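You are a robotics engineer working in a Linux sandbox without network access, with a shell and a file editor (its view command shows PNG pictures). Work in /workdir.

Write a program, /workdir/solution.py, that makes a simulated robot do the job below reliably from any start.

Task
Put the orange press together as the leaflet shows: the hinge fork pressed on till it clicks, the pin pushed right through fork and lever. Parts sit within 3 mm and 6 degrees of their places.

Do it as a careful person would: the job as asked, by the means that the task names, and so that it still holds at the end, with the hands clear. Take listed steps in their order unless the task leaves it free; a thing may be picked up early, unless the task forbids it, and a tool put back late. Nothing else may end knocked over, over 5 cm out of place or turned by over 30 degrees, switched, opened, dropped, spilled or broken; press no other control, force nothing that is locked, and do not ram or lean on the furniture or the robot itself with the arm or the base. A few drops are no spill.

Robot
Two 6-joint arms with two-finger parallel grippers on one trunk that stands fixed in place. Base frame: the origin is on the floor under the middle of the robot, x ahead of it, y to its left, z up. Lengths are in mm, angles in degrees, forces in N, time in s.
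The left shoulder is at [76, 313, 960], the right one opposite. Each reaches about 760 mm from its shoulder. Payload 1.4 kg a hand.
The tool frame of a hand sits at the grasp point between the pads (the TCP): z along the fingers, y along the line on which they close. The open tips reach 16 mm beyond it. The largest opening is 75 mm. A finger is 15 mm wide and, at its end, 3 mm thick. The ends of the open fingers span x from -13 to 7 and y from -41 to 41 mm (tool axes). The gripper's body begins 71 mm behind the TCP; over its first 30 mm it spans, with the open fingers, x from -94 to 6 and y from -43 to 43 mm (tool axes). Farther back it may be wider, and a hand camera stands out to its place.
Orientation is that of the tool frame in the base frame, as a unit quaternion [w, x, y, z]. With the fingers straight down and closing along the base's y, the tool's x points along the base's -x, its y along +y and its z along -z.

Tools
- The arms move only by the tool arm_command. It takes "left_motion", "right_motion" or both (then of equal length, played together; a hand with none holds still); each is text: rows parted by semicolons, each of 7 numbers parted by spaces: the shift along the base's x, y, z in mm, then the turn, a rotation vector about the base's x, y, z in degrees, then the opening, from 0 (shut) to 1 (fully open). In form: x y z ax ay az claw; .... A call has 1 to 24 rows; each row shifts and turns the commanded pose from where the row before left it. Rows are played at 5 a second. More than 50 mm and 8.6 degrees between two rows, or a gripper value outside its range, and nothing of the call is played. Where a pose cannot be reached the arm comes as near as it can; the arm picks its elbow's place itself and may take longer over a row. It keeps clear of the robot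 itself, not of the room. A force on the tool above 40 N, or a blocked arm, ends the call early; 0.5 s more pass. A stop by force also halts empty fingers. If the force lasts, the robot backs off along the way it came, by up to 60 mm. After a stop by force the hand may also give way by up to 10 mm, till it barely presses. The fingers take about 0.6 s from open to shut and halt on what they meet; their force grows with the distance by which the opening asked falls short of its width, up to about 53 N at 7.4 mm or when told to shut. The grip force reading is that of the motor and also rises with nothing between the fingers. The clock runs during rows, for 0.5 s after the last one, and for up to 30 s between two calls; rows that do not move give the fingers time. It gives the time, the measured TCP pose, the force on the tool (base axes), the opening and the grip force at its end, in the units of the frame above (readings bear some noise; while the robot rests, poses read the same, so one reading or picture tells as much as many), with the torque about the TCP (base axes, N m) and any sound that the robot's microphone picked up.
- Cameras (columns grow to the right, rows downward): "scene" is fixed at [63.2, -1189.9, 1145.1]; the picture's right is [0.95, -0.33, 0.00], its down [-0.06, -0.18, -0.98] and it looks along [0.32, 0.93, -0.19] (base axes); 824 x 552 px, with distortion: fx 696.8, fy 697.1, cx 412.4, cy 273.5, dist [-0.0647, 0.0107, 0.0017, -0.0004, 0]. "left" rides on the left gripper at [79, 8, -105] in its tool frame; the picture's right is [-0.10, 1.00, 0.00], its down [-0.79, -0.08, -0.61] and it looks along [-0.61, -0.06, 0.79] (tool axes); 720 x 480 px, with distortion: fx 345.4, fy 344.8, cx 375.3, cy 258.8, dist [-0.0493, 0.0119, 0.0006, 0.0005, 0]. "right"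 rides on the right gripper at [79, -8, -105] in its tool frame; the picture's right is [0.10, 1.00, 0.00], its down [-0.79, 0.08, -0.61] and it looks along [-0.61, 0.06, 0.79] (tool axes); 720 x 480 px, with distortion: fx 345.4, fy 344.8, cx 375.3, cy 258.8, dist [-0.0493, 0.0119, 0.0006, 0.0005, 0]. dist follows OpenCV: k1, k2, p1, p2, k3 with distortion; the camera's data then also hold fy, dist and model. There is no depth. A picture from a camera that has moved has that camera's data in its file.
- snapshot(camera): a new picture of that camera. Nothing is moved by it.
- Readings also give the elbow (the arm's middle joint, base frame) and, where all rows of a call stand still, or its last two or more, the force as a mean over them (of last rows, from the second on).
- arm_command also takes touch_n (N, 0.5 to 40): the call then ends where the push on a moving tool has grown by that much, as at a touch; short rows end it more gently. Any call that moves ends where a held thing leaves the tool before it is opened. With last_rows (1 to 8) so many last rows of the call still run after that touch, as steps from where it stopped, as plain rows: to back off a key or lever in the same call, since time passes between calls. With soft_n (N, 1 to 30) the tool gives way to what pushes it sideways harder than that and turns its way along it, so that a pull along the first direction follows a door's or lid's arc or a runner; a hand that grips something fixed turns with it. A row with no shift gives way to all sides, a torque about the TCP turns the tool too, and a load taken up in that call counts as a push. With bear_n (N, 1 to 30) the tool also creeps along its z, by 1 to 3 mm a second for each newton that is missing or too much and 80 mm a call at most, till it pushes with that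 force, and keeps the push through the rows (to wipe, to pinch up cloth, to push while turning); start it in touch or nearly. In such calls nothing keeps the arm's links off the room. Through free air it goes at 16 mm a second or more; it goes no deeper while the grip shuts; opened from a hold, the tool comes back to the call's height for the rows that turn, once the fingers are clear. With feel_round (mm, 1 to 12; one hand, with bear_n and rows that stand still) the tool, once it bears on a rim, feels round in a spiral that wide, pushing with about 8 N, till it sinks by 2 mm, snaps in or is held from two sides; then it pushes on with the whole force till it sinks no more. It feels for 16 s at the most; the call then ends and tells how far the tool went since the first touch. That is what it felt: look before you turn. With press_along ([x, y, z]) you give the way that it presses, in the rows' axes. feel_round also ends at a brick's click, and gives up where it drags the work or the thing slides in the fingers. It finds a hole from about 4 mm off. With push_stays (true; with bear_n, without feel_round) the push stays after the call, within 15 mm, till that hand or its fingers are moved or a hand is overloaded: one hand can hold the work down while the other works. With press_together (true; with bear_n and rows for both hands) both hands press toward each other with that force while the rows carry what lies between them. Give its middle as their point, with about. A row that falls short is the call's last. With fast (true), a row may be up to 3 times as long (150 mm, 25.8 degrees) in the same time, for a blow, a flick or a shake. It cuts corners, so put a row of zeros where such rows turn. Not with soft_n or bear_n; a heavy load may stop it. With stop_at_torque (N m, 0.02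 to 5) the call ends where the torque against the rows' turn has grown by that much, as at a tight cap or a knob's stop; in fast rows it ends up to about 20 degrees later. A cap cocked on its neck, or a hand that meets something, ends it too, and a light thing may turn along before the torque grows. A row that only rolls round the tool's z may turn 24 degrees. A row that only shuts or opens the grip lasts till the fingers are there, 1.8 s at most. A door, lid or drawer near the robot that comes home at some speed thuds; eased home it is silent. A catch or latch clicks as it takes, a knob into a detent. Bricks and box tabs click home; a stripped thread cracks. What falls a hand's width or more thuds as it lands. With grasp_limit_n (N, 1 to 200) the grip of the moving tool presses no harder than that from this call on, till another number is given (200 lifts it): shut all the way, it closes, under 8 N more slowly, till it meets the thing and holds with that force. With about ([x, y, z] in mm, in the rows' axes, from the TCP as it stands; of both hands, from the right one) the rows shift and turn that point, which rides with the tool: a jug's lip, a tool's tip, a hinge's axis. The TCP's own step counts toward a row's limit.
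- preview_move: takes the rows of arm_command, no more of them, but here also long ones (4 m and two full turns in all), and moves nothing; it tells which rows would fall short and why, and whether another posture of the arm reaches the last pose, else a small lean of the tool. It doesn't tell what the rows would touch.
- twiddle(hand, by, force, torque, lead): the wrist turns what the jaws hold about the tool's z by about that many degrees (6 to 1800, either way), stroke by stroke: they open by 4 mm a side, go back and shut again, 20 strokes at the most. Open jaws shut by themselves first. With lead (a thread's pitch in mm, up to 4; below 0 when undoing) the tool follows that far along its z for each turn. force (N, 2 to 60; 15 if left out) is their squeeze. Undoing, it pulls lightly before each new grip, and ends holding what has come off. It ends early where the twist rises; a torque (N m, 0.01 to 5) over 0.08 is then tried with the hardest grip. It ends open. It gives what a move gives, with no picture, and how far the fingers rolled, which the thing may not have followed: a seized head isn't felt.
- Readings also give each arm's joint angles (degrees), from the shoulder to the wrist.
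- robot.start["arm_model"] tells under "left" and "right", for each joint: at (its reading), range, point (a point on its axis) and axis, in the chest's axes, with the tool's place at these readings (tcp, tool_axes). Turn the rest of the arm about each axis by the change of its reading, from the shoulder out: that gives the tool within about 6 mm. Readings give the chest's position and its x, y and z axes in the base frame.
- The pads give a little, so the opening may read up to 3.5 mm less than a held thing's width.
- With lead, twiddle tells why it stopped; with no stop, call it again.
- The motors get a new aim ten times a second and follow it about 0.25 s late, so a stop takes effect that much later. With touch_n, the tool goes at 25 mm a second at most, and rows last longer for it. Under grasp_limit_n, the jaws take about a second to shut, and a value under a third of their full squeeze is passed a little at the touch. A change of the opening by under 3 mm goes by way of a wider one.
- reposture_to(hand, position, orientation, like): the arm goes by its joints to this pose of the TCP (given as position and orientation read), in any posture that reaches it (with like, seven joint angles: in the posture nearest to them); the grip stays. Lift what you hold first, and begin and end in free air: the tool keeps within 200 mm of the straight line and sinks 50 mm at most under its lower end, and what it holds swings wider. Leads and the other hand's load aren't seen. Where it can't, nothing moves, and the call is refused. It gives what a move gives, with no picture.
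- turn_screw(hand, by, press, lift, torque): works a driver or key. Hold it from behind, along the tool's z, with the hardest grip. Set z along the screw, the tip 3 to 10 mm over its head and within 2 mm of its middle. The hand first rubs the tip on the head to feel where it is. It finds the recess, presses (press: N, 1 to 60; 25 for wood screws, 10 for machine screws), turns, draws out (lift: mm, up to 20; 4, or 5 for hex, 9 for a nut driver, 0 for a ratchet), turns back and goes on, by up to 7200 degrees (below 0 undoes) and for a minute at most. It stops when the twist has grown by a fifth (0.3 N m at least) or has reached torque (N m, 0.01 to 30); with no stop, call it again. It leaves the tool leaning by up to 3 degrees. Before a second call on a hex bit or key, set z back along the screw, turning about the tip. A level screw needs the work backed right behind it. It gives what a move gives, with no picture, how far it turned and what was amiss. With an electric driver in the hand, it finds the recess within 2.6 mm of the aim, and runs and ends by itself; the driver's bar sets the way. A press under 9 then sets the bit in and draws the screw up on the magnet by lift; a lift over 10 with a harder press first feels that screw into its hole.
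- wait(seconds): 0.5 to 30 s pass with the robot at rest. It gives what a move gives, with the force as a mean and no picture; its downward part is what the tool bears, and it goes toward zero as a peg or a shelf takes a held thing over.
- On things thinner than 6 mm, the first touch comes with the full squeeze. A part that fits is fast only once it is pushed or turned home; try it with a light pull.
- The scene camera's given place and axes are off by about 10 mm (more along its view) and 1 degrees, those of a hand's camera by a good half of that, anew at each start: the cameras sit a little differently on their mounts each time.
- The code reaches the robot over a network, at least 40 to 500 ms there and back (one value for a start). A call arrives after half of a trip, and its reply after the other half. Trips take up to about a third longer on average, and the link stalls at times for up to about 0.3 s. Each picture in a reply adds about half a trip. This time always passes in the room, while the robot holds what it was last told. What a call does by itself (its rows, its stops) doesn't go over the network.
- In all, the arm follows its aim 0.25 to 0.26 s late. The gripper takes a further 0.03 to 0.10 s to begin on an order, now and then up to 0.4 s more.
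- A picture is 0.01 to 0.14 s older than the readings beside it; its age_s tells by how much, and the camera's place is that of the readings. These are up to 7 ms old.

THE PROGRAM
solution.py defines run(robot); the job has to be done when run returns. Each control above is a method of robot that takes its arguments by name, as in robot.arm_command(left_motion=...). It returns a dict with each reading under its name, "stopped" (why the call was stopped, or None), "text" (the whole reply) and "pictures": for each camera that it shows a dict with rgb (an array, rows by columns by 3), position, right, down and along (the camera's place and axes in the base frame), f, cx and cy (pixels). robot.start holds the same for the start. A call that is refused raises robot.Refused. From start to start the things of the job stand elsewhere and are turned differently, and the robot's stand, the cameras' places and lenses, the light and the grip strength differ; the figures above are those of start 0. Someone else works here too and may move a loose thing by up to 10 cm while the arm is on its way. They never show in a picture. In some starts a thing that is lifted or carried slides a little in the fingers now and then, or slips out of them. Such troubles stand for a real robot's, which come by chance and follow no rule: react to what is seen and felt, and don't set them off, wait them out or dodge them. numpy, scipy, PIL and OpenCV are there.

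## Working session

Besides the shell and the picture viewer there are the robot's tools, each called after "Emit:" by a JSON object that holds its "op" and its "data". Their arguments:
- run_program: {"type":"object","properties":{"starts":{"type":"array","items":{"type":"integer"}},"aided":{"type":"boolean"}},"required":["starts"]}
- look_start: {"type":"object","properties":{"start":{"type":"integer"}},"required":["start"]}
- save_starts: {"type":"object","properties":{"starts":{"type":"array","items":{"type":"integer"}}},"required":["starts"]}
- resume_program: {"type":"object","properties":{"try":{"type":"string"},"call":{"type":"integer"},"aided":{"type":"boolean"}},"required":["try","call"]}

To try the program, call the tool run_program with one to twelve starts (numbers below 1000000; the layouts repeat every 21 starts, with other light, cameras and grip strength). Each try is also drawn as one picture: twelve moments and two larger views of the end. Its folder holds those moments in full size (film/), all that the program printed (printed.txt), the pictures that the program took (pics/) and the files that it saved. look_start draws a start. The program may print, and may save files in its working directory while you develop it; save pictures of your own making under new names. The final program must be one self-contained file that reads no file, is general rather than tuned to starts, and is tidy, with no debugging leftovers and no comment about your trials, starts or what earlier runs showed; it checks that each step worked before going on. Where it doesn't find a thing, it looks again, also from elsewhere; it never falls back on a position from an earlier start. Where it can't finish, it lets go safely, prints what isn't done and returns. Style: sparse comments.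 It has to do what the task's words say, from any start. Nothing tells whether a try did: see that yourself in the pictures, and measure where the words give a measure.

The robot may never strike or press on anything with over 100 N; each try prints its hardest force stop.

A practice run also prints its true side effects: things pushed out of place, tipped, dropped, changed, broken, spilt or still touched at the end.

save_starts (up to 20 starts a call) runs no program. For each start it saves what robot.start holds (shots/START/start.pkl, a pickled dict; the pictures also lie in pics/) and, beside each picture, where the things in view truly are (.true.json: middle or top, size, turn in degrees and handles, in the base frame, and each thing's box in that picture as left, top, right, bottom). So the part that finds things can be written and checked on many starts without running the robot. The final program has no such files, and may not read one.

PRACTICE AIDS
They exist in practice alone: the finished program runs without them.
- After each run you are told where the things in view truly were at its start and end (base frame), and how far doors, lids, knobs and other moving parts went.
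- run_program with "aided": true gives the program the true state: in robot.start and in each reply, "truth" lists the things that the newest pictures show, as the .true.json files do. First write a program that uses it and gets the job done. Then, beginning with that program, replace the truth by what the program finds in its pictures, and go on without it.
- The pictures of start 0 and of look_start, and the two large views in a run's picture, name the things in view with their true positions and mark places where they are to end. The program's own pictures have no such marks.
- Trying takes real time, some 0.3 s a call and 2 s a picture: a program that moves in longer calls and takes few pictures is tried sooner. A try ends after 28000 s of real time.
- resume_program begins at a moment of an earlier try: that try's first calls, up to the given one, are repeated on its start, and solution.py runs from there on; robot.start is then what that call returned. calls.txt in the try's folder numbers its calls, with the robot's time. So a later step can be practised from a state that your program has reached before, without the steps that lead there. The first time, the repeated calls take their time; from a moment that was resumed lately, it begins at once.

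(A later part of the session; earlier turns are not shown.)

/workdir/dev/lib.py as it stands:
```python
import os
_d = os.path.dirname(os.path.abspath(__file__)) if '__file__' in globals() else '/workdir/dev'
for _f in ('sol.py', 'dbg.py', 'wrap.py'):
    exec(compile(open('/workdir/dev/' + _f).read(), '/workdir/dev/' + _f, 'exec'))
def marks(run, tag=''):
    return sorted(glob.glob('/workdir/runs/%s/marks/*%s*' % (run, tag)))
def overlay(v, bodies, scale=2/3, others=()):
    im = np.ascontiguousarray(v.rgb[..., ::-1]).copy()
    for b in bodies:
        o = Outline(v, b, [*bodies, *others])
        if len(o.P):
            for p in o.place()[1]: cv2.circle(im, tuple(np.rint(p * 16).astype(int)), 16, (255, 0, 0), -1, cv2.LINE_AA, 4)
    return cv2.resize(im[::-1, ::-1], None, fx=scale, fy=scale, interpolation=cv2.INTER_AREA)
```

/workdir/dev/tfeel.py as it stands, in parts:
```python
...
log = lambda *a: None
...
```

```bash
cd /workdir/dev; cat sh.py; grep -E "measure|feel|SLID" ../runs/034_start75/log.txt | sed -n '/^\[530/,/^\[585/p' | cut -c1-200; ls ../runs/034_start75/shots | sed -n '/^530/,/^585/p' | tr '\n' ' '; python sh.py 034_start75 530 545
```

```text
import sys,glob,cv2,numpy as np
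run=sys.argv[1]; lo,hi=int(sys.argv[2]),int(sys.argv[3]); size=int(sys.argv[4]) if len(sys.argv)>4 else 350
tiles=[]
for f in sorted(glob.glob('/workdir/runs/%s/shots/*'%run)):
    if lo<=int(f.split('/')[-1].split('_')[0])<=hi:
        im=cv2.imread(f); tiles+=[cv2.resize(im[:,k:k+400],(size,size),interpolation=cv2.INTER_AREA) for k in range(0,im.shape[1],400)]
cols=min(1400//size,len(tiles))
while len(tiles)%cols: tiles.append(tiles[0]*0)
cv2.imwrite('/tmp/a.png',np.vstack([np.hstack(tiles[i:i+cols]) for i in range(0,len(tiles),cols)]))
[530 902s] feel 0.73 [ 0.2  0.1 -0.7 -0.3 -0.9 -0.1]
[533 908s] feel 0.69 [-0.2 -0.1  0.6 -0.2 -0.7  0. ]
[533 908s] feel 0.75 [-2.7  0.3  4.7 -0.4 13.9 -0.4]
[533 908s] feel 0.80 [-2.3  0.2  4.  -0.7 14.4 -0.3]
[533 908s] feel 0.69 [-1.2 -0.2  2.2  0.2 11.2  0.3]
[533 908s] feel 0.68 [-0.4  0.   0.9 -0.1 -0.7 -0. ]
[533 908s] feel 0.81 [-3.9  0.5  6.6 -0.3 13.1 -0.1]
[533 908s] SLID 0.77 [ 0.4  0.6  8.  -0.3 13.1 -0.1]
[536 915s] measure 0.98/219 0.96/56 0.86/118 0.91/150 0.98/4 0.71/45 0.70/205 0.86/36 0.00/0 0.00/0 0.00/0 0.96/67 0.98/13 0.87/39 0.80/204 0.12/67 [-0.9  1.  -0. ] [-0.   0.7  0.3]
[537 915s] feel 0.81 [-0.5  0.1  0.6 -0.3  1.1 -0.2]
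[539 915s] measure 0.98/217 0.97/56 0.85/113 0.90/150 0.93/4 0.70/43 0.69/215 0.90/36 0.00/0 0.00/0 0.00/0 0.97/66 0.99/12 0.88/40 0.78/205 0.19/66 [-0.1 -0.2  0.1] [0.2 0.2 0.1]
[541 915s] measure 0.97/218 0.96/56 0.85/112 0.89/152 0.98/3 0.71/41 0.69/218 0.86/35 0.00/0 0.00/0 0.00/0 0.98/67 1.00/12 0.86/40 0.79/205 0.21/69 [ 0.1 -0.1  0. ] [0.2 0.  0. ]
[542 915s] feel 0.76 [-0.1  0.1  0.3  0.1 -0.4  0. ]
[544 915s] measure 0.98/216 0.97/56 0.86/112 0.91/151 0.98/4 0.72/42 0.69/219 0.88/34 0.00/0 0.00/0 0.00/0 0.97/66 1.00/9 0.87/39 0.79/205 0.20/71 [ 0.1 -0.2  0.1] [ 0.1  0.  -0. ]
[546 915s] measure 0.98/216 0.98/55 0.86/113 0.91/151 0.98/4 0.73/42 0.70/221 0.85/35 0.00/0 0.00/0 0.00/0 0.98/66 1.00/10 0.87/39 0.77/205 0.20/70 [ 0. -0.  0.] [ 0.1  0.1 -0.1]
[547 915s] feel 0.74 [ 0.  -0.  -0.  -0.1 -0.2 -0. ]
[549 915s] measure 0.98/215 0.99/55 0.85/114 0.92/150 0.98/4 0.75/41 0.70/216 0.87/34 0.00/0 0.00/0 0.00/0 0.98/66 1.00/10 0.90/38 0.77/206 0.21/71 [ 0.1 -0.  -0. ] [ 0.1  0.1 -0.1]
[551 915s] measure 0.98/215 0.98/55 0.85/113 0.90/151 0.95/4 0.75/41 0.70/214 0.85/34 0.00/0 0.00/0 0.00/0 0.98/66 1.00/10 0.89/38 0.77/205 0.19/71 [-0.  -0.1  0.1] [0.1 0.  0. ]
[552 915s] feel 0.74 [ 0.1 -0.  -0.1  0.1  0.   0.1]
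[554 915s] measure 0.98/215 0.97/55 0.85/113 0.91/153 0.93/4 0.76/41 0.70/217 0.86/35 0.00/0 0.00/0 0.00/0 0.97/65 1.00/10 0.89/38 0.79/204 0.17/70 [ 0.1 -0.1  0.1] [-0.1 -0.1  0. ]
[556 915s] measure 0.98/214 0.98/55 0.85/112 0.90/155 0.97/4 0.75/41 0.69/215 0.87/35 0.00/0 0.00/0 0.00/0 0.97/65 1.00/10 0.90/39 0.78/205 0.19/71 [ 0.1 -0.  -0. ] [ 0. -0.  0.]
[557 915s] feel 0.76 [ 0.1 -0.  -0.  -0.2 -0.5  0. ]
[559 915s] measure 0.98/213 0.99/55 0.85/112 0.91/155 0.95/4 0.76/41 0.69/212 0.86/35 0.00/0 0.00/0 0.00/0 0.98/65 1.00/10 0.90/39 0.78/205 0.20/69 [ 0.  -0.3 -0. ] [-0.1 -0.   0.1]
[563 934s] measure 0.94/114 0.97/57 0.87/121 0.92/169 0.93/5 0.82/45 0.67/239 0.91/34 0.00/0 0.00/0 0.00/0 0.97/66 1.00/10 0.88/39 0.80/206 0.20/57 [-0.8  0.3 -0.2] [ 0.1  0.  -0.2]
[564 934s] feel 0.75 [-0.1 -0.   0.1 -0.1  0.3  0.2]
[566 934s] measure 0.94/115 0.97/57 0.87/121 0.92/170 0.89/5 0.80/48 0.66/241 0.89/34 0.00/0 0.00/0 0.00/0 0.97/65 1.00/10 0.88/39 0.79/205 0.21/58 [-0.1  0.  -0.1] [ 0.   0.1 -0.1]
[570 942s] measure 0.99/99 0.97/69 0.82/129 0.92/179 0.99/1 0.80/57 0.76/243 0.86/35 0.00/0 0.00/0 0.00/0 0.97/65 1.00/10 0.89/39 0.78/205 0.22/59 [-0.3  0.2 -0.1] [-0.3  0.   0.1]
[571 942s] feel 0.81 [ 0.1  0.1 -0.2  0.2  0.1 -0. ]
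[573 942s] measure 1.00/100 0.98/69 0.82/130 0.90/178 0.99/1 0.82/58 0.75/243 0.87/35 0.00/0 0.00/0 0.00/0 0.97/65 1.00/12 0.90/39 0.78/204 0.26/58 [-0.  -0.2 -0.2] [-0.2 -0.  -0. ]
[576 949s] measure 0.99/101 0.97/68 0.81/132 0.92/177 0.99/1 0.82/61 0.73/241 0.87/35 0.00/0 0.00/0 0.00/0 0.97/64 1.00/10 0.89/38 0.78/204 0.23/62 [-0.2  0.4 -0.2] [-0.2 -0.2  0.1]
[577 949s] feel 0.78 [-0.2 -0.   0.2 -0.   0.2  0.1]
[579 949s] measure 0.99/101 0.97/68 0.81/134 0.91/177 1.00/1 0.83/62 0.72/242 0.90/35 0.00/0 0.00/0 0.00/0 0.97/65 1.00/10 0.88/38 0.78/204 0.23/61 [-0.1  0.  -0. ] [-0.2 -0.2  0.1]
[582 956s] measure 1.00/89 0.99/62 0.80/134 0.91/177 1.00/1 0.82/75 0.74/242 0.84/35 0.00/0 0.00/0 0.00/0 0.96/64 1.00/10 0.89/38 0.77/205 0.30/60 [-0.2  0.3  0.1] [-0.2 -0.1  0.2]
[583 956s] feel 0.79 [-0.  -0.1 -0.1 -0.3  0.3  0. ]
[585 956s] measure 1.00/89 0.97/63 0.81/133 0.91/177 1.00/1 0.81/72 0.75/238 0.82/37 0.00/0 0.00/0 0.00/0 0.98/65 1.00/10 0.89/38 0.77/204 0.27/62 [ 0. -0. -0.] [-0.2 -0.1 -0. ]
530_feel.jpg 533_feel.jpg 536_measure.jpg 537_feel.jpg 539_measure.jpg 541_measure.jpg 542_feel.jpg 544_measure.jpg 546_measure.jpg 547_feel.jpg 549_measure.jpg 551_measure.jpg 552_feel.jpg 554_measure.jpg 556_measure.jpg 557_feel.jpg 559_measure.jpg 563_measure.jpg 564_feel.jpg 566_measure.jpg 570_measure.jpg 571_feel.jpg 573_measure.jpg 576_measure.jpg 577_feel.jpg 579_measure.jpg 582_measure.jpg 583_feel.jpg 585_measure.jpg 
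```

View /tmp/a.png

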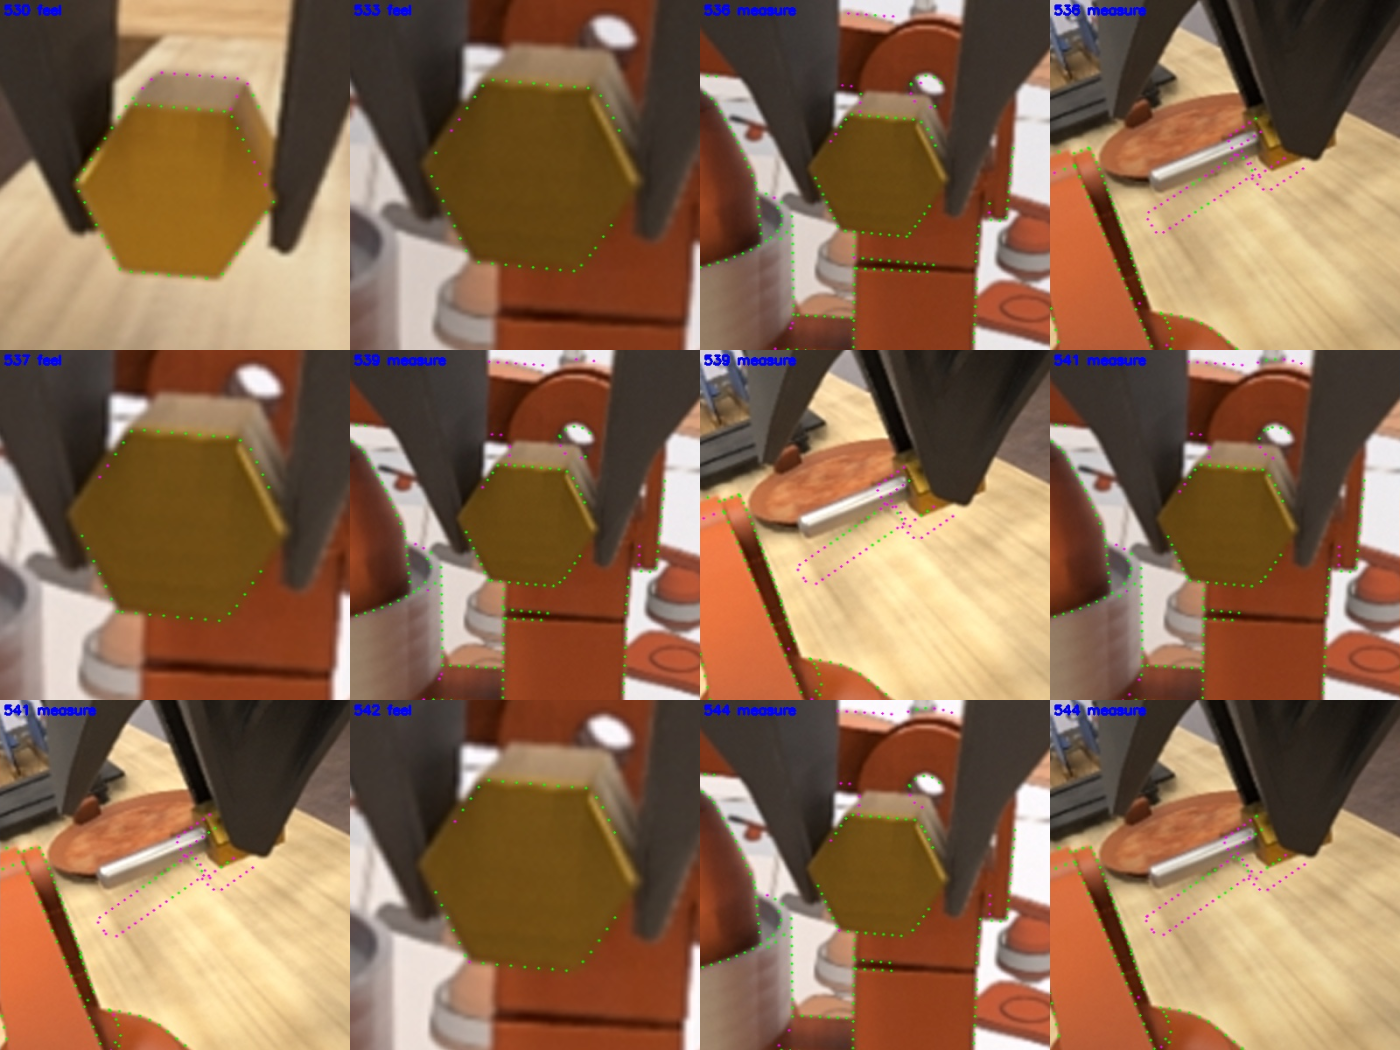

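```bash
cd /workdir/dev; cat src/d_vision.py
```

```text
# ---------------------------------------------------------------- pictures

def ramp(x, low, high):
    return np.clip((x - low) / (high - low), 0, 1)


def sample(image, uv, border=cv2.BORDER_REPLICATE):
    return cv2.remap(image, uv.astype(np.float32), None, cv2.INTER_LINEAR, borderMode=border).astype(np.float32)


def packed(shares):
    return (np.clip(shares, 0, 1) * 255).astype(np.uint8)


def share(image, uv, border=cv2.BORDER_REPLICATE):
    return sample(image, uv, border) / 255


class Body:
    def __init__(self, shape, T, rest=np.eye(4), rims_only=False):
        self.shape, self.T, self.rest, self.rims_only = shape, T, rest, rims_only


BEAM = loft([level(rect(60, 159, 805, 853), y) for y in np.linspace(-450, 450, 13)], OTHER)
STAND = Body(Shape(moved(BEAM, ALONG_Y)), np.eye(4))


class View:
    """A picture with the pose T of its camera and the fingers that stand in it."""

    def __init__(self, picture, T, white=np.ones(3), hand=None):
        self.picture, self.rgb, self.T, self.white, self.hand = picture, picture['rgb'], T, white, hand
        self.f = np.array([picture['f'], picture.get('fy', picture['f'])])
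        self.c = np.array([picture['cx'], picture['cy']])
        self.dist = np.array(picture.get('dist', np.zeros(5)), float)
        self.size = np.array(self.rgb.shape[1::-1])

    def pixel(self, P):
        """Pixels of points given in the camera's frame."""
        xy = np.clip(P[..., :2] / np.maximum(P[..., 2:], 1e-3), -2, 2)
        k1, k2, p1, p2 = self.dist[:4]
        x, y, r = xy[..., 0], xy[..., 1], dot(xy, xy)
        skewed = np.stack([2 * p1 * x * y + p2 * (r + 2 * x * x), p1 * (r + 2 * y * y) + 2 * p2 * x * y], -1)
        return (xy * (1 + k1 * r + k2 * r * r)[..., None] + skewed) * self.f + self.c

    def project(self, P):
        return self.pixel(apply(inv(self.T), P))

    def rays(self, uv):
        K = np.array([[self.f[0], 0, self.c[0]], [0, self.f[1], self.c[1]], [0, 0, 1]])
        xy = cv2.undistortPoints(np.array(uv, float).reshape(-1, 1, 2), K, self.dist)[:, 0]
        return np.c_[xy, np.ones(len(xy))]

    def onto(self, uv, z):
        d = self.rays(uv) @ self.T[:3, :3].T
        return self.T[:3, 3] + d * (z - self.T[2, 3]) / np.minimum(d[:, 2:], -1e-3)

    def inside(self, uv, margin=3):
        return ((uv >= margin) & (uv < self.size - 1 - margin)).all(-1)

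    def occluders(self, bodies):
        return list(bodies) + ([Body(self.hand.shape, self.T @ self.hand.T), STAND] if self.hand else [])

    def cover(self, bodies, margin=2):
        """The pixels that these bodies or the hand take up."""
        mask = np.zeros(self.rgb.shape[:2], np.uint8)
        for body in self.occluders(bodies):
            M, s = inv(self.T) @ body.T, body.shape
            V = apply(M, s.V)
            faces = s.F[(s.N @ inv(M)[:3, 3] > s.level) & (V[s.F, 2] > 5).all(1)]
            for corners in np.rint(self.pixel(V)).astype(np.int32)[faces]:
                cv2.fillConvexPoly(mask, corners, 255)
        return cv2.dilate(mask, np.ones((2 * margin + 1,) * 2, np.uint8))

    @cached_property
    def image(self):
        return cv2.GaussianBlur(np.ascontiguousarray(self.rgb, np.uint8), (0, 0), .6)

    @cached_property
    def classes(self):
        """For each pixel, how much it looks like each of the parts' colours."""
        r, g, b = np.moveaxis(self.image / self.white.astype(np.float32) + 2, -1, 0)
        bright = np.percentile(r[::8, ::8], 80)
        hue = (g - b) / np.maximum(r - b, 1)
        dark = ramp(r, .34 * bright, .24 * bright) * ramp(g / r, .46, .6)
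        orange = ramp(g / r, .8, .66) * ramp(hue, .56, .44) * (1 - dark)
        gold = ramp(b / r, .56, .42) * ramp(hue, .48, .58)
        grey = ramp(b / r, .82, .95)
        black = np.maximum(ramp(r, .62 * bright, .42 * bright) * ramp(b / r, .6, .8), dark)
        return packed(np.stack([orange, black, gold, grey], -1))

    @cached_property
    def masks(self):
        return cv2.split(self.classes)

    @cached_property
    def light(self):
        return packed(ramp(self.image[..., 0] / np.percentile(self.image[::8, ::8, 0], 80), .4, .55))

    @cached_property
    def wood(self):
        grey = self.masks[GREY - 1] * (self.image.max(2) < 245)
        return np.minimum(self.light, 255 - np.maximum(self.masks[ORANGE - 1], grey))

    @cached_property
    def ridges(self):
        """Edge strength, from 0 to 1, across each of 8 directions."""
        image = np.sqrt(self.image + np.float32(8))
        gx, gy = cv2.Scharr(image, -1, 1, 0) / 32, cv2.Scharr(image, -1, 0, 1) / 32
        xx, xy, yy = dot(gx, gx), dot(gx, gy), dot(gy, gy)
        strength = np.sqrt(xx + yy)
        strength *= strength / (strength + .3) / (cv2.dilate(strength, np.ones((3, 3))) + 1e-3)
        angle = np.arctan2(2 * xy, xx - yy)
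        layers = [packed(strength * np.maximum(np.cos(angle - k * np.pi / 4), 0) ** 2) for k in range(8)]
        return [cv2.GaussianBlur(cv2.dilate(layer, np.ones((3, 3))), (0, 0), 1.2) for layer in layers]


def cast(view, bodies, rays):
    """Depth, body index and face of the first hit along rays in the camera's frame."""
    depth, who, face = np.full(len(rays), 1e6), np.full(len(rays), -1), np.zeros(len(rays), int)
    for k, body in enumerate(bodies):
        s, M = body.shape, inv(view.T) @ body.T
        c = apply(M, s.middle)
        near = np.flatnonzero(norm(cross(unit(rays), c), axis=1) < s.radius)
        front = np.flatnonzero(s.N @ inv(M)[:3, 3] - s.level > .01)
        if not len(near) or not len(front):
            continue
        tri = apply(M, s.V)[s.F[front]]
        if (tri[..., 2] > 1).all():
            xy, span = tri[..., :2] / tri[..., 2:], rays[near, :2]
            keep = ((xy.max(1) > span.min(0)) & (xy.min(1) < span.max(0))).all(1)
            tri, front = tri[keep], front[keep]
        if not len(front):
            continue
        planes = cross(tri[:, [1, 2, 0]], tri[:, [2, 0, 1]])
        planes = (planes / dot(planes[:, 0], tri[:, 0])[:, None, None]).transpose(1, 2, 0)
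        a, b, c = rays[near].astype(np.float32) @ planes.astype(np.float32)
        closeness = (a + b + c) * (np.minimum(np.minimum(a, b), c) >= 0)
        best = closeness.argmax(1)
        d = 1 / np.maximum(closeness[np.arange(len(near)), best], 1e-6)
        hit = d < depth[near] - 1e-2
        depth[near[hit]], who[near[hit]], face[near[hit]] = d[hit], k, front[best[hit]]
    return depth, who, face


class Outline:
    """Points on the edges of a body that a view can see, with the colours on both sides."""

    def __init__(self, view, body, others=(), step=3.5, most=400, margin=3):
        self.view, self.body = view, body
        s, M = body.shape, inv(view.T) @ body.T
        eye = inv(M)[:3, 3]
        facing = (s.N @ eye > s.level)[s.sides]
        rim = (facing[:, 0] != facing[:, 1]) & s.convex
        V = apply(M, s.V)
        e = np.flatnonzero((rim | facing.all(1) & s.crease) & (V[s.E][..., 2] > 20).all(1))
        length = norm(np.diff(view.pixel(V)[s.E[e]], axis=1)[:, 0], axis=1)
        at = np.arange(.5, length.sum(), max(step, length.sum() / most / 1.5))
        k = np.searchsorted(np.cumsum(length), at)
        e, t = e[k], ((np.cumsum(length)[k] - at) / length[k])[:, None]
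        P = s.V[s.E[e, 0]] * t + s.V[s.E[e, 1]] * (1 - t)
        n1, n2 = s.N[s.sides[e]].transpose(1, 0, 2)
        out = unit(cross(s.along[e], P - eye))
        out *= np.sign(dot(out, n1 + n2))[:, None]
        round_off = np.where(rim[e, None], out, unit(n1 + n2)) - (n1 + n2) / np.maximum(1 + dot(n1, n2), .5)[:, None]
        C = apply(M, P)
        keep = view.inside(view.pixel(C), margin)
        e, P, C, out, round_off = [a[keep] for a in (e, P, C, out, round_off)]
        aside = out @ M[:3, :3].T * (2.5 * C[:, 2:] / view.f[0])
        probes = np.vstack([C, C - aside, C + aside, C - 2.5 * aside, C + 2.5 * aside])
        bodies = [body] + [b for b in view.occluders(others) if b is not body]
        depth, who, face = [a.reshape(5, -1) for a in cast(view, bodies, probes / probes[:, 2:])]
        keep = (depth[0] > C[:, 2] - .7) & ~((who > 0) & (depth < C[:, 2] - 4))[1:].any(0)
        colour, normal = np.zeros(who.shape, int), np.zeros(who.shape + (3,))
        for k, b in enumerate(bodies):
            colour[who == k], normal[who == k] = b.shape.colour[face[who == k]], b.shape.N[face[who == k]] @ b.T[:3, :3].T
        alike = (colour[1] == colour[2]) & (dot(normal[1], normal[2]) > .93) & (np.abs(depth[1] - depth[2]) < 12)
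        keep &= ~alike & (who[1] == 0) & (rim[e] | (who[2] == 0)) & (colour[1] != OTHER)
        if body.rims_only:
            keep &= who[2] != 0
        self.edge, self.rim = e[keep], rim[e[keep]]
        self.P, self.out = (P + round_off * s.bevel[e, None])[keep], out[keep]
        self.inner, self.outer = colour[1, keep], colour[2, keep]
        self.blur = (s.bevel[e] * view.f[0] / C[:, 2] * np.where(rim[e], .1, .6))[keep]

    def place(self):
        """Camera-frame points, their pixels, and the pixel directions across their edges."""
        M = inv(self.view.T) @ self.body.T
        C = apply(M, self.P)
        uv = self.view.pixel(C)
        along = unit(self.view.pixel(C + self.body.shape.along[self.edge] @ M[:3, :3].T * .1) - uv)
        across = along[:, ::-1] * [1, -1]
        return C, uv, across * np.sign(dot(across, self.view.pixel(C + self.out @ M[:3, :3].T * .1) - uv))[:, None]

    def rate(self, uv):
        """How well the picture bears out each row of pixel places for these points."""
        across, weight = self.place()[2], np.where(self.rim, 1., .5)
        sector = np.rint(np.arctan2(across[:, 1], across[:, 0]) * 8 / np.pi).astype(int) % 8
        looks = [(self.view.ridges[k], sector == k, 0, 1) for k in range(8)]
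        for colour in set(self.inner) & set(PAINTED):
            mask, own = self.view.masks[colour - 1], self.inner == colour
            looks += [(mask, own, -3, .5), (mask, own & (self.outer != colour), 3, -.5)]
        return sum((gain * share(image, uv[:, pick] + aside * across[pick], cv2.BORDER_CONSTANT) @ weight[pick]
                    for image, pick, aside, gain in looks if pick.any()), np.zeros(len(uv)))

    def match(self, reach):
        """Looks across each edge point for the picture's edge, up to reach pixels away."""
        _, uv, across = self.place()
        if not len(uv):
            self.target, self.across, self.weight = uv, across, np.zeros(0)
            return
        s = np.arange(-np.ceil(reach) - 3, np.ceil(reach) + 3.1, .5)
        line = uv[:, None] + across[:, None] * s[:, None]
        along = across[:, None, ::-1] * [1, -1]
        profile = sum(sample(self.view.image, line + along * k) for k in (-1.2, 0, 1.2)) / 3
        change, tint = profile[:, 7:-5] - profile[:, 5:-7], unit(profile[:, 6:-6])
        slope = norm(change, axis=-1) + 1.5 * norm(change - dot(change, tint)[..., None] * tint, axis=-1)
        rows = np.arange(len(uv))
        classes = np.dstack([np.zeros(line.shape[:2]), share(self.view.classes, line)])
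        own = classes[rows, :, np.minimum(self.inner, GREY)]
        painted = np.isin(self.inner, PAINTED)[:, None]
        bounded = painted & (self.inner != self.outer)[:, None]
        agree = np.where(painted, .1 + own[:, 2:-10], 1) * np.where(bounded, 1.3 - own[:, 10:-2], 1)
        contrast = slope / (slope + 3 + .06 * norm(profile[:, 6:-6], axis=-1))
        s = s[6:-6]
        peak = np.zeros(slope.shape, bool)
        peak[:, 1:-1] = (slope[:, 1:-1] > slope[:, :-2]) & (slope[:, 1:-1] >= slope[:, 2:])
        k = np.clip((peak * contrast * agree * np.exp(-(s / reach) ** 2)).argmax(1), 1, len(s) - 2)
        a, b, c = slope[rows, k - 1], slope[rows, k], slope[rows, k + 1]
        offset = s[k] + .25 * np.clip((a - c) / np.minimum(a - 2 * b + c, -1e-6), -1, 1)
        self.target, self.across = uv + across * offset[:, None], across
        self.weight = peak[rows, k] * ramp(contrast[rows, k], .1, .55) * np.minimum(agree[rows, k], 1)

    def misses(self):
        return dot(self.view.pixel(apply(inv(self.view.T) @ self.body.T, self.P)) - self.target, self.across)

    def hits(self):
        return self.weight * np.exp(-(self.misses() / (1.5 + self.blur)) ** 2)

    def support(self, pick=slice(None)):
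        """The share of the edge points that lie on edges in the picture."""
        return np.mean(self.hits()[pick]) if len(self.P) else 0.

    def weakest(self):
        """The support among the edges of the direction that has least of it."""
        n = self.across
        return np.linalg.eigvals(np.linalg.solve(n.T @ n + 4 * np.eye(2), n.T * self.hits() @ n)).real.min()

    def in_sight(self):
        """The share of the body's edges that is neither hidden nor out of the picture."""
        return len(self.P) / max(len(Outline(View(self.view.picture, self.view.T), self.body, margin=-2000).P), 1)

    def slopes(self):
        """How the misses change with a nudge of the body and with one of the camera."""
        W = apply(self.body.T, self.P)
        C = apply(inv(self.view.T), W)
        g = np.c_[self.across * self.view.f / C[:, 2:], -dot(self.across * self.view.f, C[:, :2]) / C[:, 2] ** 2]
        g = g @ self.view.T[:3, :3].T
        return np.c_[g, cross(W - self.body.T[:3, 3], g)], -np.c_[g, cross(W - self.view.T[:3, 3], g)]


class Tie:
    """A prior: the frame `at` of b lies at T in the frame `on` of a (or in the room), to within mm and degrees."""

    def __init__(self, b, mm, degrees, a=None, T=None, at=np.eye(4), on=np.eye(4)):
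        self.a, self.b, self.at, self.on = a or Body(None, np.eye(4)), b, at, on
        self.T = inv(self.a.T @ on) @ b.T @ at if T is None else T
        self.W = np.diag(1 / np.r_[np.ones(3) * mm, np.ones(3) * np.radians(degrees)])

    def terms(self):
        A, B = self.a.T @ self.on, self.b.T @ self.at
        slopes = []
        for sign, owner in ((1, self.b), (-1, self.a)):
            lever = np.eye(6)
            lever[:3, 3:] = -skew(B[:3, 3] - owner.T[:3, 3])
            slopes.append((owner, sign * self.W @ np.kron(np.eye(2), A[:3, :3].T) @ lever))
        return self.W @ gap(self.T, inv(A) @ B), slopes


def fit(pairs, ties, others=(), reaches=(8, 5, 3, 2, 2)):
    """Moves the tied views and bodies until, in each pair, the body's edges lie on those in the picture."""
    free = list({id(t.b): t.b for t in ties}.values())
    at = {id(v): slice(6 * k, 6 * k + 6) for k, v in enumerate(free)}
    for n, reach in enumerate(reaches):
        if n % 2 == 0 and (n == 0 or n < len(reaches) - 1):
            outlines = [Outline(v, b, others) for v, b in pairs]
        for o in outlines:
            o.match(reach)
        for _ in range(3):
            terms = [t.terms() for t in ties]
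            for o in outlines:
                miss, scale = o.misses(), np.hypot(np.where(o.rim, 1., 1.5), o.blur)
                w = np.sqrt(o.weight) / (1 + (miss / ((.45 * reach - .4) * scale)) ** 2) / scale / max(1, reach / 2)
                terms.append((w * miss, list(zip((o.body, o.view), (w[:, None] * J for J in o.slopes())))))
            H, g = 1e-9 * np.eye(6 * len(free)), np.zeros(6 * len(free))
            for miss, slopes in terms:
                slopes = [(at[id(v)], J) for v, J in slopes if id(v) in at]
                for i, A in slopes:
                    g[i] += A.T @ miss
                    for j, B in slopes:
                        H[i, j] += A.T @ B
            step = -np.linalg.solve(H, g)
            for v in free:
                v.T = nudge(v.T, step[at[id(v)]])
    return outlines, inv(H)


def slide(outlines, reach, pull=.15):
    """The pixel shift that best lays the outlines of one view on its picture, and its score."""
    d = np.arange(-reach, reach + 1, 2.)
    shifts = np.stack(np.meshgrid(d, d), -1).reshape(-1, 2)
    score = sum(o.rate(o.place()[1] + shifts[:, None]) for o in outlines) * (1 - pull * norm(shifts, axis=1) / reach)
    return shifts[score.argmax()], score.max() / max(sum(len(o.P) for o in outlines), 30)


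def roam(body, views, others, mm, degrees, scales=(1, .5, .25), seed=0):
    """Moves a body to the pose near its own that the views bear out best, by random trials that narrow down."""
    rng = np.random.default_rng(seed)
    for scale in scales:
        outlines = [Outline(v, body, others, step=5, most=70) for v in views]
        middle = apply(body.T, body.shape.middle)
        d = scale * rng.normal(size=(2500, 6)) * np.repeat([mm, np.radians(degrees)], 3) * rng.uniform(0, 1, (2500, 1)) ** .3
        R = Rotation.from_rotvec(d[:, 3:]).as_matrix()
        score = sum(o.rate(o.view.project((apply(body.T, o.P) - middle) @ R.transpose(0, 2, 1) + middle + d[:, None, :3]))
                    for o in outlines if len(o.P))
        k = np.argmax(score)
        body.T = pose(R[k], middle + d[k, :3]) @ shift(-middle) @ body.T
    return body


def register(view, bodies, reach, others=(), spins=(0,), mm=15, degrees=4):
    """Moves the camera so that bodies of known place fall on their pictures. Returns outlines and covariance."""
    start, best = view.T, []
    for spin in spins:
        view.T = start @ pose(rot(Z, spin))
        outlines = [Outline(view, b, [*bodies, *others], step=5, most=120, margin=-reach / 2) for b in bodies]
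        pixels, score = slide(outlines, reach)
        middle = view.project(apply(bodies[0].T, bodies[0].shape.middle))
        seen, meant = unit(view.rays([middle + pixels, middle]))
        best.append((score, view.T @ pose(rotv(cross(seen, meant)))))
    view.T = max(best, key=lambda b: b[0])[1]
    reaches = (12, 8, 6, 4, 3, 2, 2) if reach > 15 else (6, 4, 3, 2, 2)
    return fit([(view, b) for b in bodies], [Tie(view, mm, degrees, T=start)], [*bodies, *others], reaches)


def support(outlines, least=40):
    counts = [len(o.P) for o in outlines]
    return np.dot(counts, [o.support() for o in outlines]) / max(sum(counts), least)


def credit(outlines):
    """The support, or less where it comes from edges of one direction or from a small piece of the body."""
    shown = [o for o in outlines if len(o.P)]
    if not shown:
        return 0.
    weakest = np.average([o.weakest() for o in shown], weights=[len(o.P) for o in shown])
    return min(support(shown), weakest + .12) * ramp(max(o.in_sight() for o in shown), -.2, .6)
```

```bash
cd /workdir/dev; cat tfeel.py; python - <<'EOF'
import glob,re,collections,numpy as np
S=collections.defaultdict(list); M=collections.defaultdict(list)
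for d in sorted(glob.glob('/workdir/runs/0[23]*')):
    if int(d.split('/')[-1][:3])<24: continue
    try: L=open(d+'/log.txt').read().split('\n')
    except OSError: continue
    name=None; last=None
    for l in L:
        w=l.split()
        if len(w)<4: continue
        if w[2]=='leg': name=w[3]
        if w[2]=='feel' and w[0]!=last: S[name].append(float(w[3])); last=w[0]; first=w[3]
        if w[2]=='SLID': print(d.split('/')[-1],name,first,l)
for n,v in S.items(): print(n,len(v),np.percentile(v,[0,2,5,10,25,50,90]).round(2))
EOF
```

```text
"""Perturbs the hold in hover marks and checks how often feel() finds it again."""
exec(open('/workdir/dev/lib.py').read())
log = lambda *a: None
def feel_new(self, arm):
    view, body, others, best = arm.look(), arm.load, self.built(), (.4, None)
    if len(Outline(view, body, others).P) < 15:
        return True
    sight = unit((apply(arm.hold, body.shape.middle) - arm.mount[:3, 3]) * [1, 0, 1])
    for turns, reach in (([0], 3), (np.arange(-60, 61, 5), 27)):
        slips = np.array([a * sight + b * cross(sight, Y) for a in np.arange(-reach, reach + 1, 3)
                          for b in np.arange(-reach, reach + .1, .75)]) @ arm.tool[:3, :3].T
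        trials = []
        for turn in turns:
            body.T = arm.tool @ pose(rot(Y, turn), 6 * Z) @ shift(-6 * Z) @ arm.hold
            outline = Outline(view, body, others, step=5, most=90)
            rating = outline.rate(view.project(apply(body.T, outline.P) + slips[:, None])) / max(len(outline.P), 30)
            rating *= 1 - norm(slips, axis=1) / 200 - abs(turn) / 600
            trials.append((rating.max(), shifted(body.T, slips[rating.argmax()])))
        for _, body.T in sorted(trials, key=lambda t: -t[0])[:TOP]:
            outlines, _ = fit([(view, body)], [self.in_hand(view, 1 if len(turns) == 1 else 4)], others, (9, 6, 4, 3, 2, 2))
            best = max(best, (support(outlines) - PEN * (len(turns) > 1), body.T), key=lambda t: t[0])
        if best[0] > GOOD:
            break
    if best[1] is not None:
        arm.hold = inv(arm.tool) @ best[1]
    body.T = arm.tool @ arm.hold
    arm.score = best[0]
    return best[1] is not None
TOP, GOOD, PEN = 5, .72, .04
if __name__ == '__main__':
    rng = np.random.default_rng(1); res = {}
    for run in sys.argv[1:]:
        for f in marks(run, 'hover'):
            job = unmark(f)[0]; name = f.split('_')[-2]
            arm = next(a for a in job.arms if a.load is not None)
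            if apart(arm.view.T, arm.tool @ arm.mount)[0] > 3: continue
            arm.look = lambda: arm.view; arm.play = lambda *a: None
            true = arm.hold.copy(); part = job.kit[name]
            for k in range(4):
                a = rng.uniform(0, 2 * np.pi); r = rng.uniform(3, 14) * (k > 0); turn = rng.normal() * 10 * (k > 2)
                slip = r * np.array([np.cos(a), 0, np.sin(a)]) if k > 1 else 1.8 * r * arm.tool[2, :3] * [1, 0, 1]
                wrong = pose(rot(Y, turn), slip) @ true
                for tag, fn in (('old', Job.feel), ('new', feel_new)):
                    arm.hold = wrong.copy(); arm.load.T = arm.tool @ arm.hold; t = time.process_time()
                    ok = fn(job, arm); H = arm.hold @ part.twin(arm.hold, true)
                    err = norm(apply(H, part.mouth) - apply(true, part.mouth))
                    if tag == 'new' and err > 3.5 and (k == 0 or name != 'pin'): print(run, name, k, '%.1f %.2f' % (err, arm.score), gap(true, H) * DEG)
                    res.setdefault((name, min(k, 2), tag), []).append((ok and err < 3.5, ok and err >= 3.5, time.process_time() - t))
    for name in job.kit:
        print(name, ' | '.join('%s%d %d/%d/%d %.1fs' % (tag, k, r[:, 0].sum(), r[:, 1].sum(), len(r), r[:, 2].mean()) for k in range(3) for tag in ('old', 'new') for r in [np.array(res[name, k, tag], float)]))
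032_start80 fork 0.38 [237 517s] SLID 0.78 [-7.9  0.6 21.5 -0.8  0.2 -0.7]
034_start75 pin 0.69 [533 908s] SLID 0.77 [ 0.4  0.6  8.  -0.3 13.1 -0.1]
034_start75 pin 0.70 [677 1104s] SLID 0.81 [ 2.4  0.4  3.4 -0.4 11.4 -0.2]
034_start75 pin 0.67 [680 1112s] SLID 0.74 [-1.3  0.6  4.3 -0.7  2.5 -0.2]
034_start75 pin 0.68 [833 1350s] SLID 0.76 [ 3.1 -0.   3.6  0.5 12.8 -0. ]
034_start75 pin 0.67 [988 1543s] SLID 0.77 [ 1.7 -0.1  4.  -0.2 10.   0.1]
sleeve 102 [0.5  0.75 0.79 0.8  0.84 0.88 0.94]
ring 119 [0.54 0.76 0.78 0.82 0.87 0.9  0.94]
funnel 94 [0.3  0.45 0.53 0.6  0.81 0.85 0.9 ]
strainer 87 [0.76 0.79 0.8  0.81 0.84 0.85 0.89]
fork 128 [0.36 0.41 0.48 0.58 0.73 0.79 0.86]
lever 110 [0.58 0.64 0.68 0.7  0.75 0.79 0.86]
pin 194 [0.59 0.66 0.67 0.68 0.73 0.79 0.9 ]
```

```bash
cd /workdir/dev; cat lib.py | head -60; python - <<'EOF'
import glob,re,collections,numpy as np
M=collections.defaultdict(list)
for d in sorted(glob.glob('/workdir/runs/0[23]*')):
    if not 24<=int(d.split('/')[-1][:3])<=30: continue
    try: L=open(d+'/log.txt').read().split('\n')
    except OSError: continue
    name=None
    for l in L:
        w=l.split()
        if len(w)<4: continue
        if w[2]=='leg': name=w[3]
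        if w[2]=='measure' and l.count('[')==3:
            v=[tuple(map(float,x.split('/'))) for x in w if '/' in x]
            a,b=v[len(v)//2-1],v[-1]
            M[name].append((*a,*b,(a[0]*a[1]+b[0]*b[1])/max(a[1]+b[1],40)))
for n,v in M.items():
    v=np.array(v); print(n,len(v))
    for t,c in (('hold',0),('n',1),('obs',2),('n',3),('pool',4)): print('   ',t,np.percentile(v[:,c],[0,1,2,5,10,25,50,90]).round(2))
EOF
```

```text
import os
_d = os.path.dirname(os.path.abspath(__file__)) if '__file__' in globals() else '/workdir/dev'
for _f in ('sol.py', 'dbg.py', 'wrap.py'):
    exec(compile(open('/workdir/dev/' + _f).read(), '/workdir/dev/' + _f, 'exec'))
def marks(run, tag=''):
    return sorted(glob.glob('/workdir/runs/%s/marks/*%s*' % (run, tag)))
def overlay(v, bodies, scale=2/3, others=()):
    im = np.ascontiguousarray(v.rgb[..., ::-1]).copy()
    for b in bodies:
        o = Outline(v, b, [*bodies, *others])
        if len(o.P):
            for p in o.place()[1]: cv2.circle(im, tuple(np.rint(p * 16).astype(int)), 16, (255, 0, 0), -1, cv2.LINE_AA, 4)
    return cv2.resize(im[::-1, ::-1], None, fx=scale, fy=scale, interpolation=cv2.INTER_AREA)
sleeve 279
    hold [0.16 0.6  0.68 0.74 0.8  0.83 0.86 0.93]
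    n [ 54.    67.02  78.56 113.   117.8  126.   136.   168.  ]
    obs [0.53 0.65 0.66 0.72 0.76 0.82 0.88 0.96]
    n [21. 24. 24. 28. 30. 43. 50. 71.]
    pool [0.43 0.71 0.74 0.78 0.8  0.84 0.87 0.91]
ring 254
    hold [0.23 0.77 0.79 0.81 0.83 0.87 0.89 0.94]
    n [119.   135.06 138.06 145.65 206.   282.25 432.   475.  ]
    obs [0.44 0.66 0.73 0.83 0.85 0.88 0.9  0.93]
    n [114.   126.12 146.18 183.95 237.3  273.   331.5  414.  ]
    pool [0.33 0.8  0.81 0.83 0.85 0.87 0.9  0.93]
funnel 236
    hold [0.35 0.56 0.7  0.76 0.8  0.84 0.87 0.92]
    n [121.   162.65 192.   228.   235.   257.   279.5  389.  ]
    obs [0.29 0.45 0.68 0.71 0.74 0.78 0.82 0.88]
    n [ 68.   97.7 102.8 137.5 151.  185.  208.  255. ]
    pool [0.41 0.56 0.7  0.77 0.79 0.82 0.84 0.88]
strainer 231
    hold [0.59 0.63 0.66 0.69 0.72 0.76 0.82 0.87]
    n [ 49.   57.6  62.6  88.  102.  130.  187.  283. ]
    obs [0.69 0.76 0.77 0.78 0.8  0.84 0.87 0.92]
    n [ 27.   27.6  31.4  37.   40.   66.  100.  159. ]
    pool [0.65 0.69 0.7  0.74 0.75 0.79 0.84 0.88]
fork 254
    hold [0.35 0.46 0.47 0.51 0.61 0.72 0.78 0.86]
    n [111.   159.59 167.24 181.65 201.   225.   244.5  296.7 ]
    obs [0.3  0.34 0.36 0.4  0.66 0.76 0.82 0.9 ]
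    n [ 14.    22.59  27.06  33.65  42.    49.    79.   167.7 ]
    pool [0.38 0.42 0.44 0.46 0.64 0.75 0.79 0.85]
lever 308
    hold [0.39 0.58 0.61 0.63 0.66 0.74 0.77 0.83]
    n [ 35.    49.21  75.1  135.05 143.7  155.   182.   260.3 ]
    obs [0.13 0.48 0.62 0.66 0.7  0.74 0.78 0.84]
    n [ 63.   73.   76.   88.  100.4 124.  155.5 240.3]
    pool [0.24 0.62 0.66 0.68 0.7  0.74 0.78 0.81]
pin 248
    hold [0.05 0.62 0.64 0.66 0.68 0.7  0.73 0.84]
    n [31.   34.   35.   47.35 52.   56.   61.   75.  ]
    obs [0.02 0.06 0.06 0.19 0.37 0.66 0.76 0.91]
    n [ 3.    5.    5.94  9.   19.4  35.   47.   71.6 ]
    pool [0.06 0.42 0.46 0.58 0.68 0.72 0.75 0.82]
```

```bash
cd /workdir/dev; python - <<'EOF'
import glob,re,collections,numpy as np
for d in sorted(glob.glob('/workdir/runs/0[23]*')):
    if not 24<=int(d.split('/')[-1][:3])<=35: continue
    try: L=open(d+'/log.txt').read().split('\n')
    except OSError: continue
    name=None; out=collections.defaultdict(list); bad=set()
    for l in L:
        w=l.split()
        if len(w)<4: continue
        if w[2]=='leg': name=w[3]
        if w[2]=='measure' and l.count('[')==3:
            v=[tuple(map(float,x.split('/'))) for x in w if '/' in x]
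            a,b=v[len(v)//2-1],v[-1]
            out[name].append('%s:%d,%d/%d'%(w[0][1:],a[0]*100,b[0]*100,b[1]))
            if min(a[0],b[0])<.5: bad.add(name)
        if w[2]=='entered': out[name].append('E'+w[4])
    for n in bad: print(d.split('/')[-1],n,' '.join(out[n])[:520])
EOF
```

```text
024_start161 lever 289:76,79/186 300:39,13/204 303:73,79/219 308:75,82/201 315:77,79/184 E-9.0 319:73,70/151 322:72,70/144 325:75,70/147 328:72,69/146 331:75,65/153 334:73,69/150 337:75,70/146 342:78,72/152
024_start161 pin 397:88,83/36 404:86,69/39 408:86,71/41 418:86,75/38 422:86,75/29 E-6.1 429:93,48/7 434:93,68/65
024_start53 funnel 153:88,70/241 161:88,75/224 165:86,72/233 171:35,50/237 174:85,75/239 178:86,81/257 E-18.7 182:89,86/234 187:86,86/250
024_start57 pin 341:64,89/58 346:67,93/52 358:67,90/55 365:70,94/53 369:72,87/38 E-10.6 375:76,24/11 380:71,56/63
026_start2 sleeve 60:86,88/55 70:85,90/55 75:85,94/53 E-10.6 82:90,95/51 88:83,94/47 94:85,89/36 97:85,89/36 102:16,86/92
026_start4 ring 184:90,94/440 189:89,95/438 197:89,94/439 200:23,44/443 203:89,94/444 207:87,92/450 E-11.5 213:92,88/366 216:91,88/368 221:94,87/381
027_start10 pin 471:77,89/45 478:80,94/41 482:81,91/27 E-9.3 486:80,74/18 491:78,22/9 494:75,17/9 499:75,63/54
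027_start11 pin 810:74,19/54 813:74,20/55 822:76,25/56 825:89,18/59 840:85,23/58 843:90,22/60 848:91,16/62 851:90,21/62 855:94,16/45 858:92,17/46 E-12.5 863:95,6/31 868:5,6/63 917:66,85/42 928:66,88/38 932:72,79/31 E-8.5 938:77,79/21 943:73,74/60
027_start38 pin 535:84,66/44 545:85,54/46 549:81,68/35 E-7.1 556:88,6/9 561:77,63/61
027_start39 pin 512:77,93/31 517:74,83/36 523:71,81/34 527:75,80/23 E-11.7 533:70,41/10 538:69,62/48
027_start41 pin 630:64,76/36 643:65,84/37 649:68,85/34 653:69,78/26 E-9.8 659:82,49/3 664:85,41/43
027_start41 funnel 264:90,88/193 281:91,88/181 297:86,35/203 313:51,76/183 317:87,83/214 E-21.9 321:89,86/184 326:90,85/186
028_start203 lever 260:82,21/131 265:81,57/169 270:81,73/158 276:81,77/151 280:81,77/151 E-6.3 285:76,73/124 290:78,76/118
028_start59 pin 337:83,69/52 342:79,73/50 348:79,77/49 352:77,68/36 E-9.5 358:88,6/6 363:70,54/50
028_start61 pin 425:81,61/50 436:81,65/41 440:79,66/31 E-10.8 446:91,47/12 451:72,66/46
028_start61 funnel 168:52,28/205 171:63,43/211 179:88,82/205 183:88,84/210 187:92,79/256 E-19.0 191:89,77/265 196:91,83/274
028_start62 pin 452:64,80/46 457:71,91/42 461:69,91/42 467:68,92/43 471:72,86/36 E-8.0 477:74,27/8 482:72,51/45
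028_start63 lever 337:77,71/176 339:79,73/171 341:76,76/172 358:77,73/171 364:76,47/163 E-2.7 381:76,73/171 397:76,76/166 402:75,76/172 406:78,73/138 E-19.0 410:74,80/93 413:76,79/91 418:78,73/106
028_start64 fork 236:61,81/52 241:62,86/43 245:61,84/46 249:62,85/46 253:35,60/56 257:60,82/64 E-10.9 261:57,80/71 266:69,88/177
028_start64 pin 370:79,89/40 381:75,90/37 385:75,87/31 E-9.1 392:73,24/5 397:67,46/45
030_start75 lever 358:78,77/165 374:79,76/206 390:80,77/165 406:77,78/171 410:78,77/175 E-1.5 427:81,71/198 429:78,79/202 431:75,80/204 436:57,21/174 439:75,77/161 E-2.3 456:76,75/179 472:79,75/172 488:79,76/177 492:79,77/176 E-1.6 510:79,76/187 526:80,74/193 530:78,76/195 534:77,80/144 E-21.6 538:79,81/98 543:80,75/111
030_start75 pin 566:72,88/49 570:71,78/41 574:73,72/46 579:73,81/42 583:70,79/31 E-10.6 589:74,48/16 594:76,68/60
030_start80 fork 244:60,39/134 261:59,42/121 270:57,42/129 278:56,46/123 E1.5 295:53,43/129 299:54,35/123 306:45,43/127 310:55,31/112 327:48,30/119 331:47,35/118 335:51,36/121 339:48,36/123 E5.8 356:41,32/134 360:51,37/125 377:46,42/125 381:49,37/118 398:48,39/123 402:49,37/137 409:50,40/122 413:55,37/130 E-4.9 417:47,41/126 420:62,53/129 424:49,46/131 427:86,76/153 430:83,72/144 435:72,74/147
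030_start80 pin 509:85,38/63 515:81,52/52 519:84,24/30 E-12.0 525:90,2/3 530:77,27/47
030_start81 pin 371:80,55/48 376:80,56/48 381:79,56/47 385:76,56/34 E-10.9 391:82,4/10 394:90,10/9 399:72,64/62
030_start85 pin 360:79,87/50 364:79,82/49 369:79,80/44 373:76,89/32 E-8.7 379:79,33/6 384:84,50/52
032_start80 pin 350:78,89/47 357:81,86/45 361:86,75/30 E-12.7 367:86,31/5 372:75,53/50
034_start75 pin 536:86,12/67 539:90,19/66 541:86,21/69 544:88,20/71 546:85,20/70 549:87,21/71 551:85,19/71 554:86,17/70 556:87,19/71 559:86,20/69 563:91,20/57 566:89,21/58 E-5.5 570:86,22/59 573:87,26/58 576:87,23/62 579:90,23/61 582:84,30/60 585:82,27/62 588:90,31/59 591:90,30/59 594:86,22/60 597:87,21/60 600:88,24/57 603:85,21/57 606:84,21/58 609:84,21/58 683:88,19/38 686:88,21/37 694:86,28/33 697:86,25/32 704:92,24/32 707:92,26/32 716:91,26/35 719:91,26/33 723:94,23/25 E-7.7 727:82,21/20 730:79,26/21 733:82,25/21 736:76,35/19 7
035_start83 pin 448:67,87/30 460:70,85/37 464:69,86/37 471:69,92/36 E-0.3 478:72,83/38 489:70,89/37 498:68,90/39 504:72,94/40 E0.1 513:71,84/42 520:71,92/35 524:72,81/31 E-11.1 530:74,13/9 535:72,41/45
```

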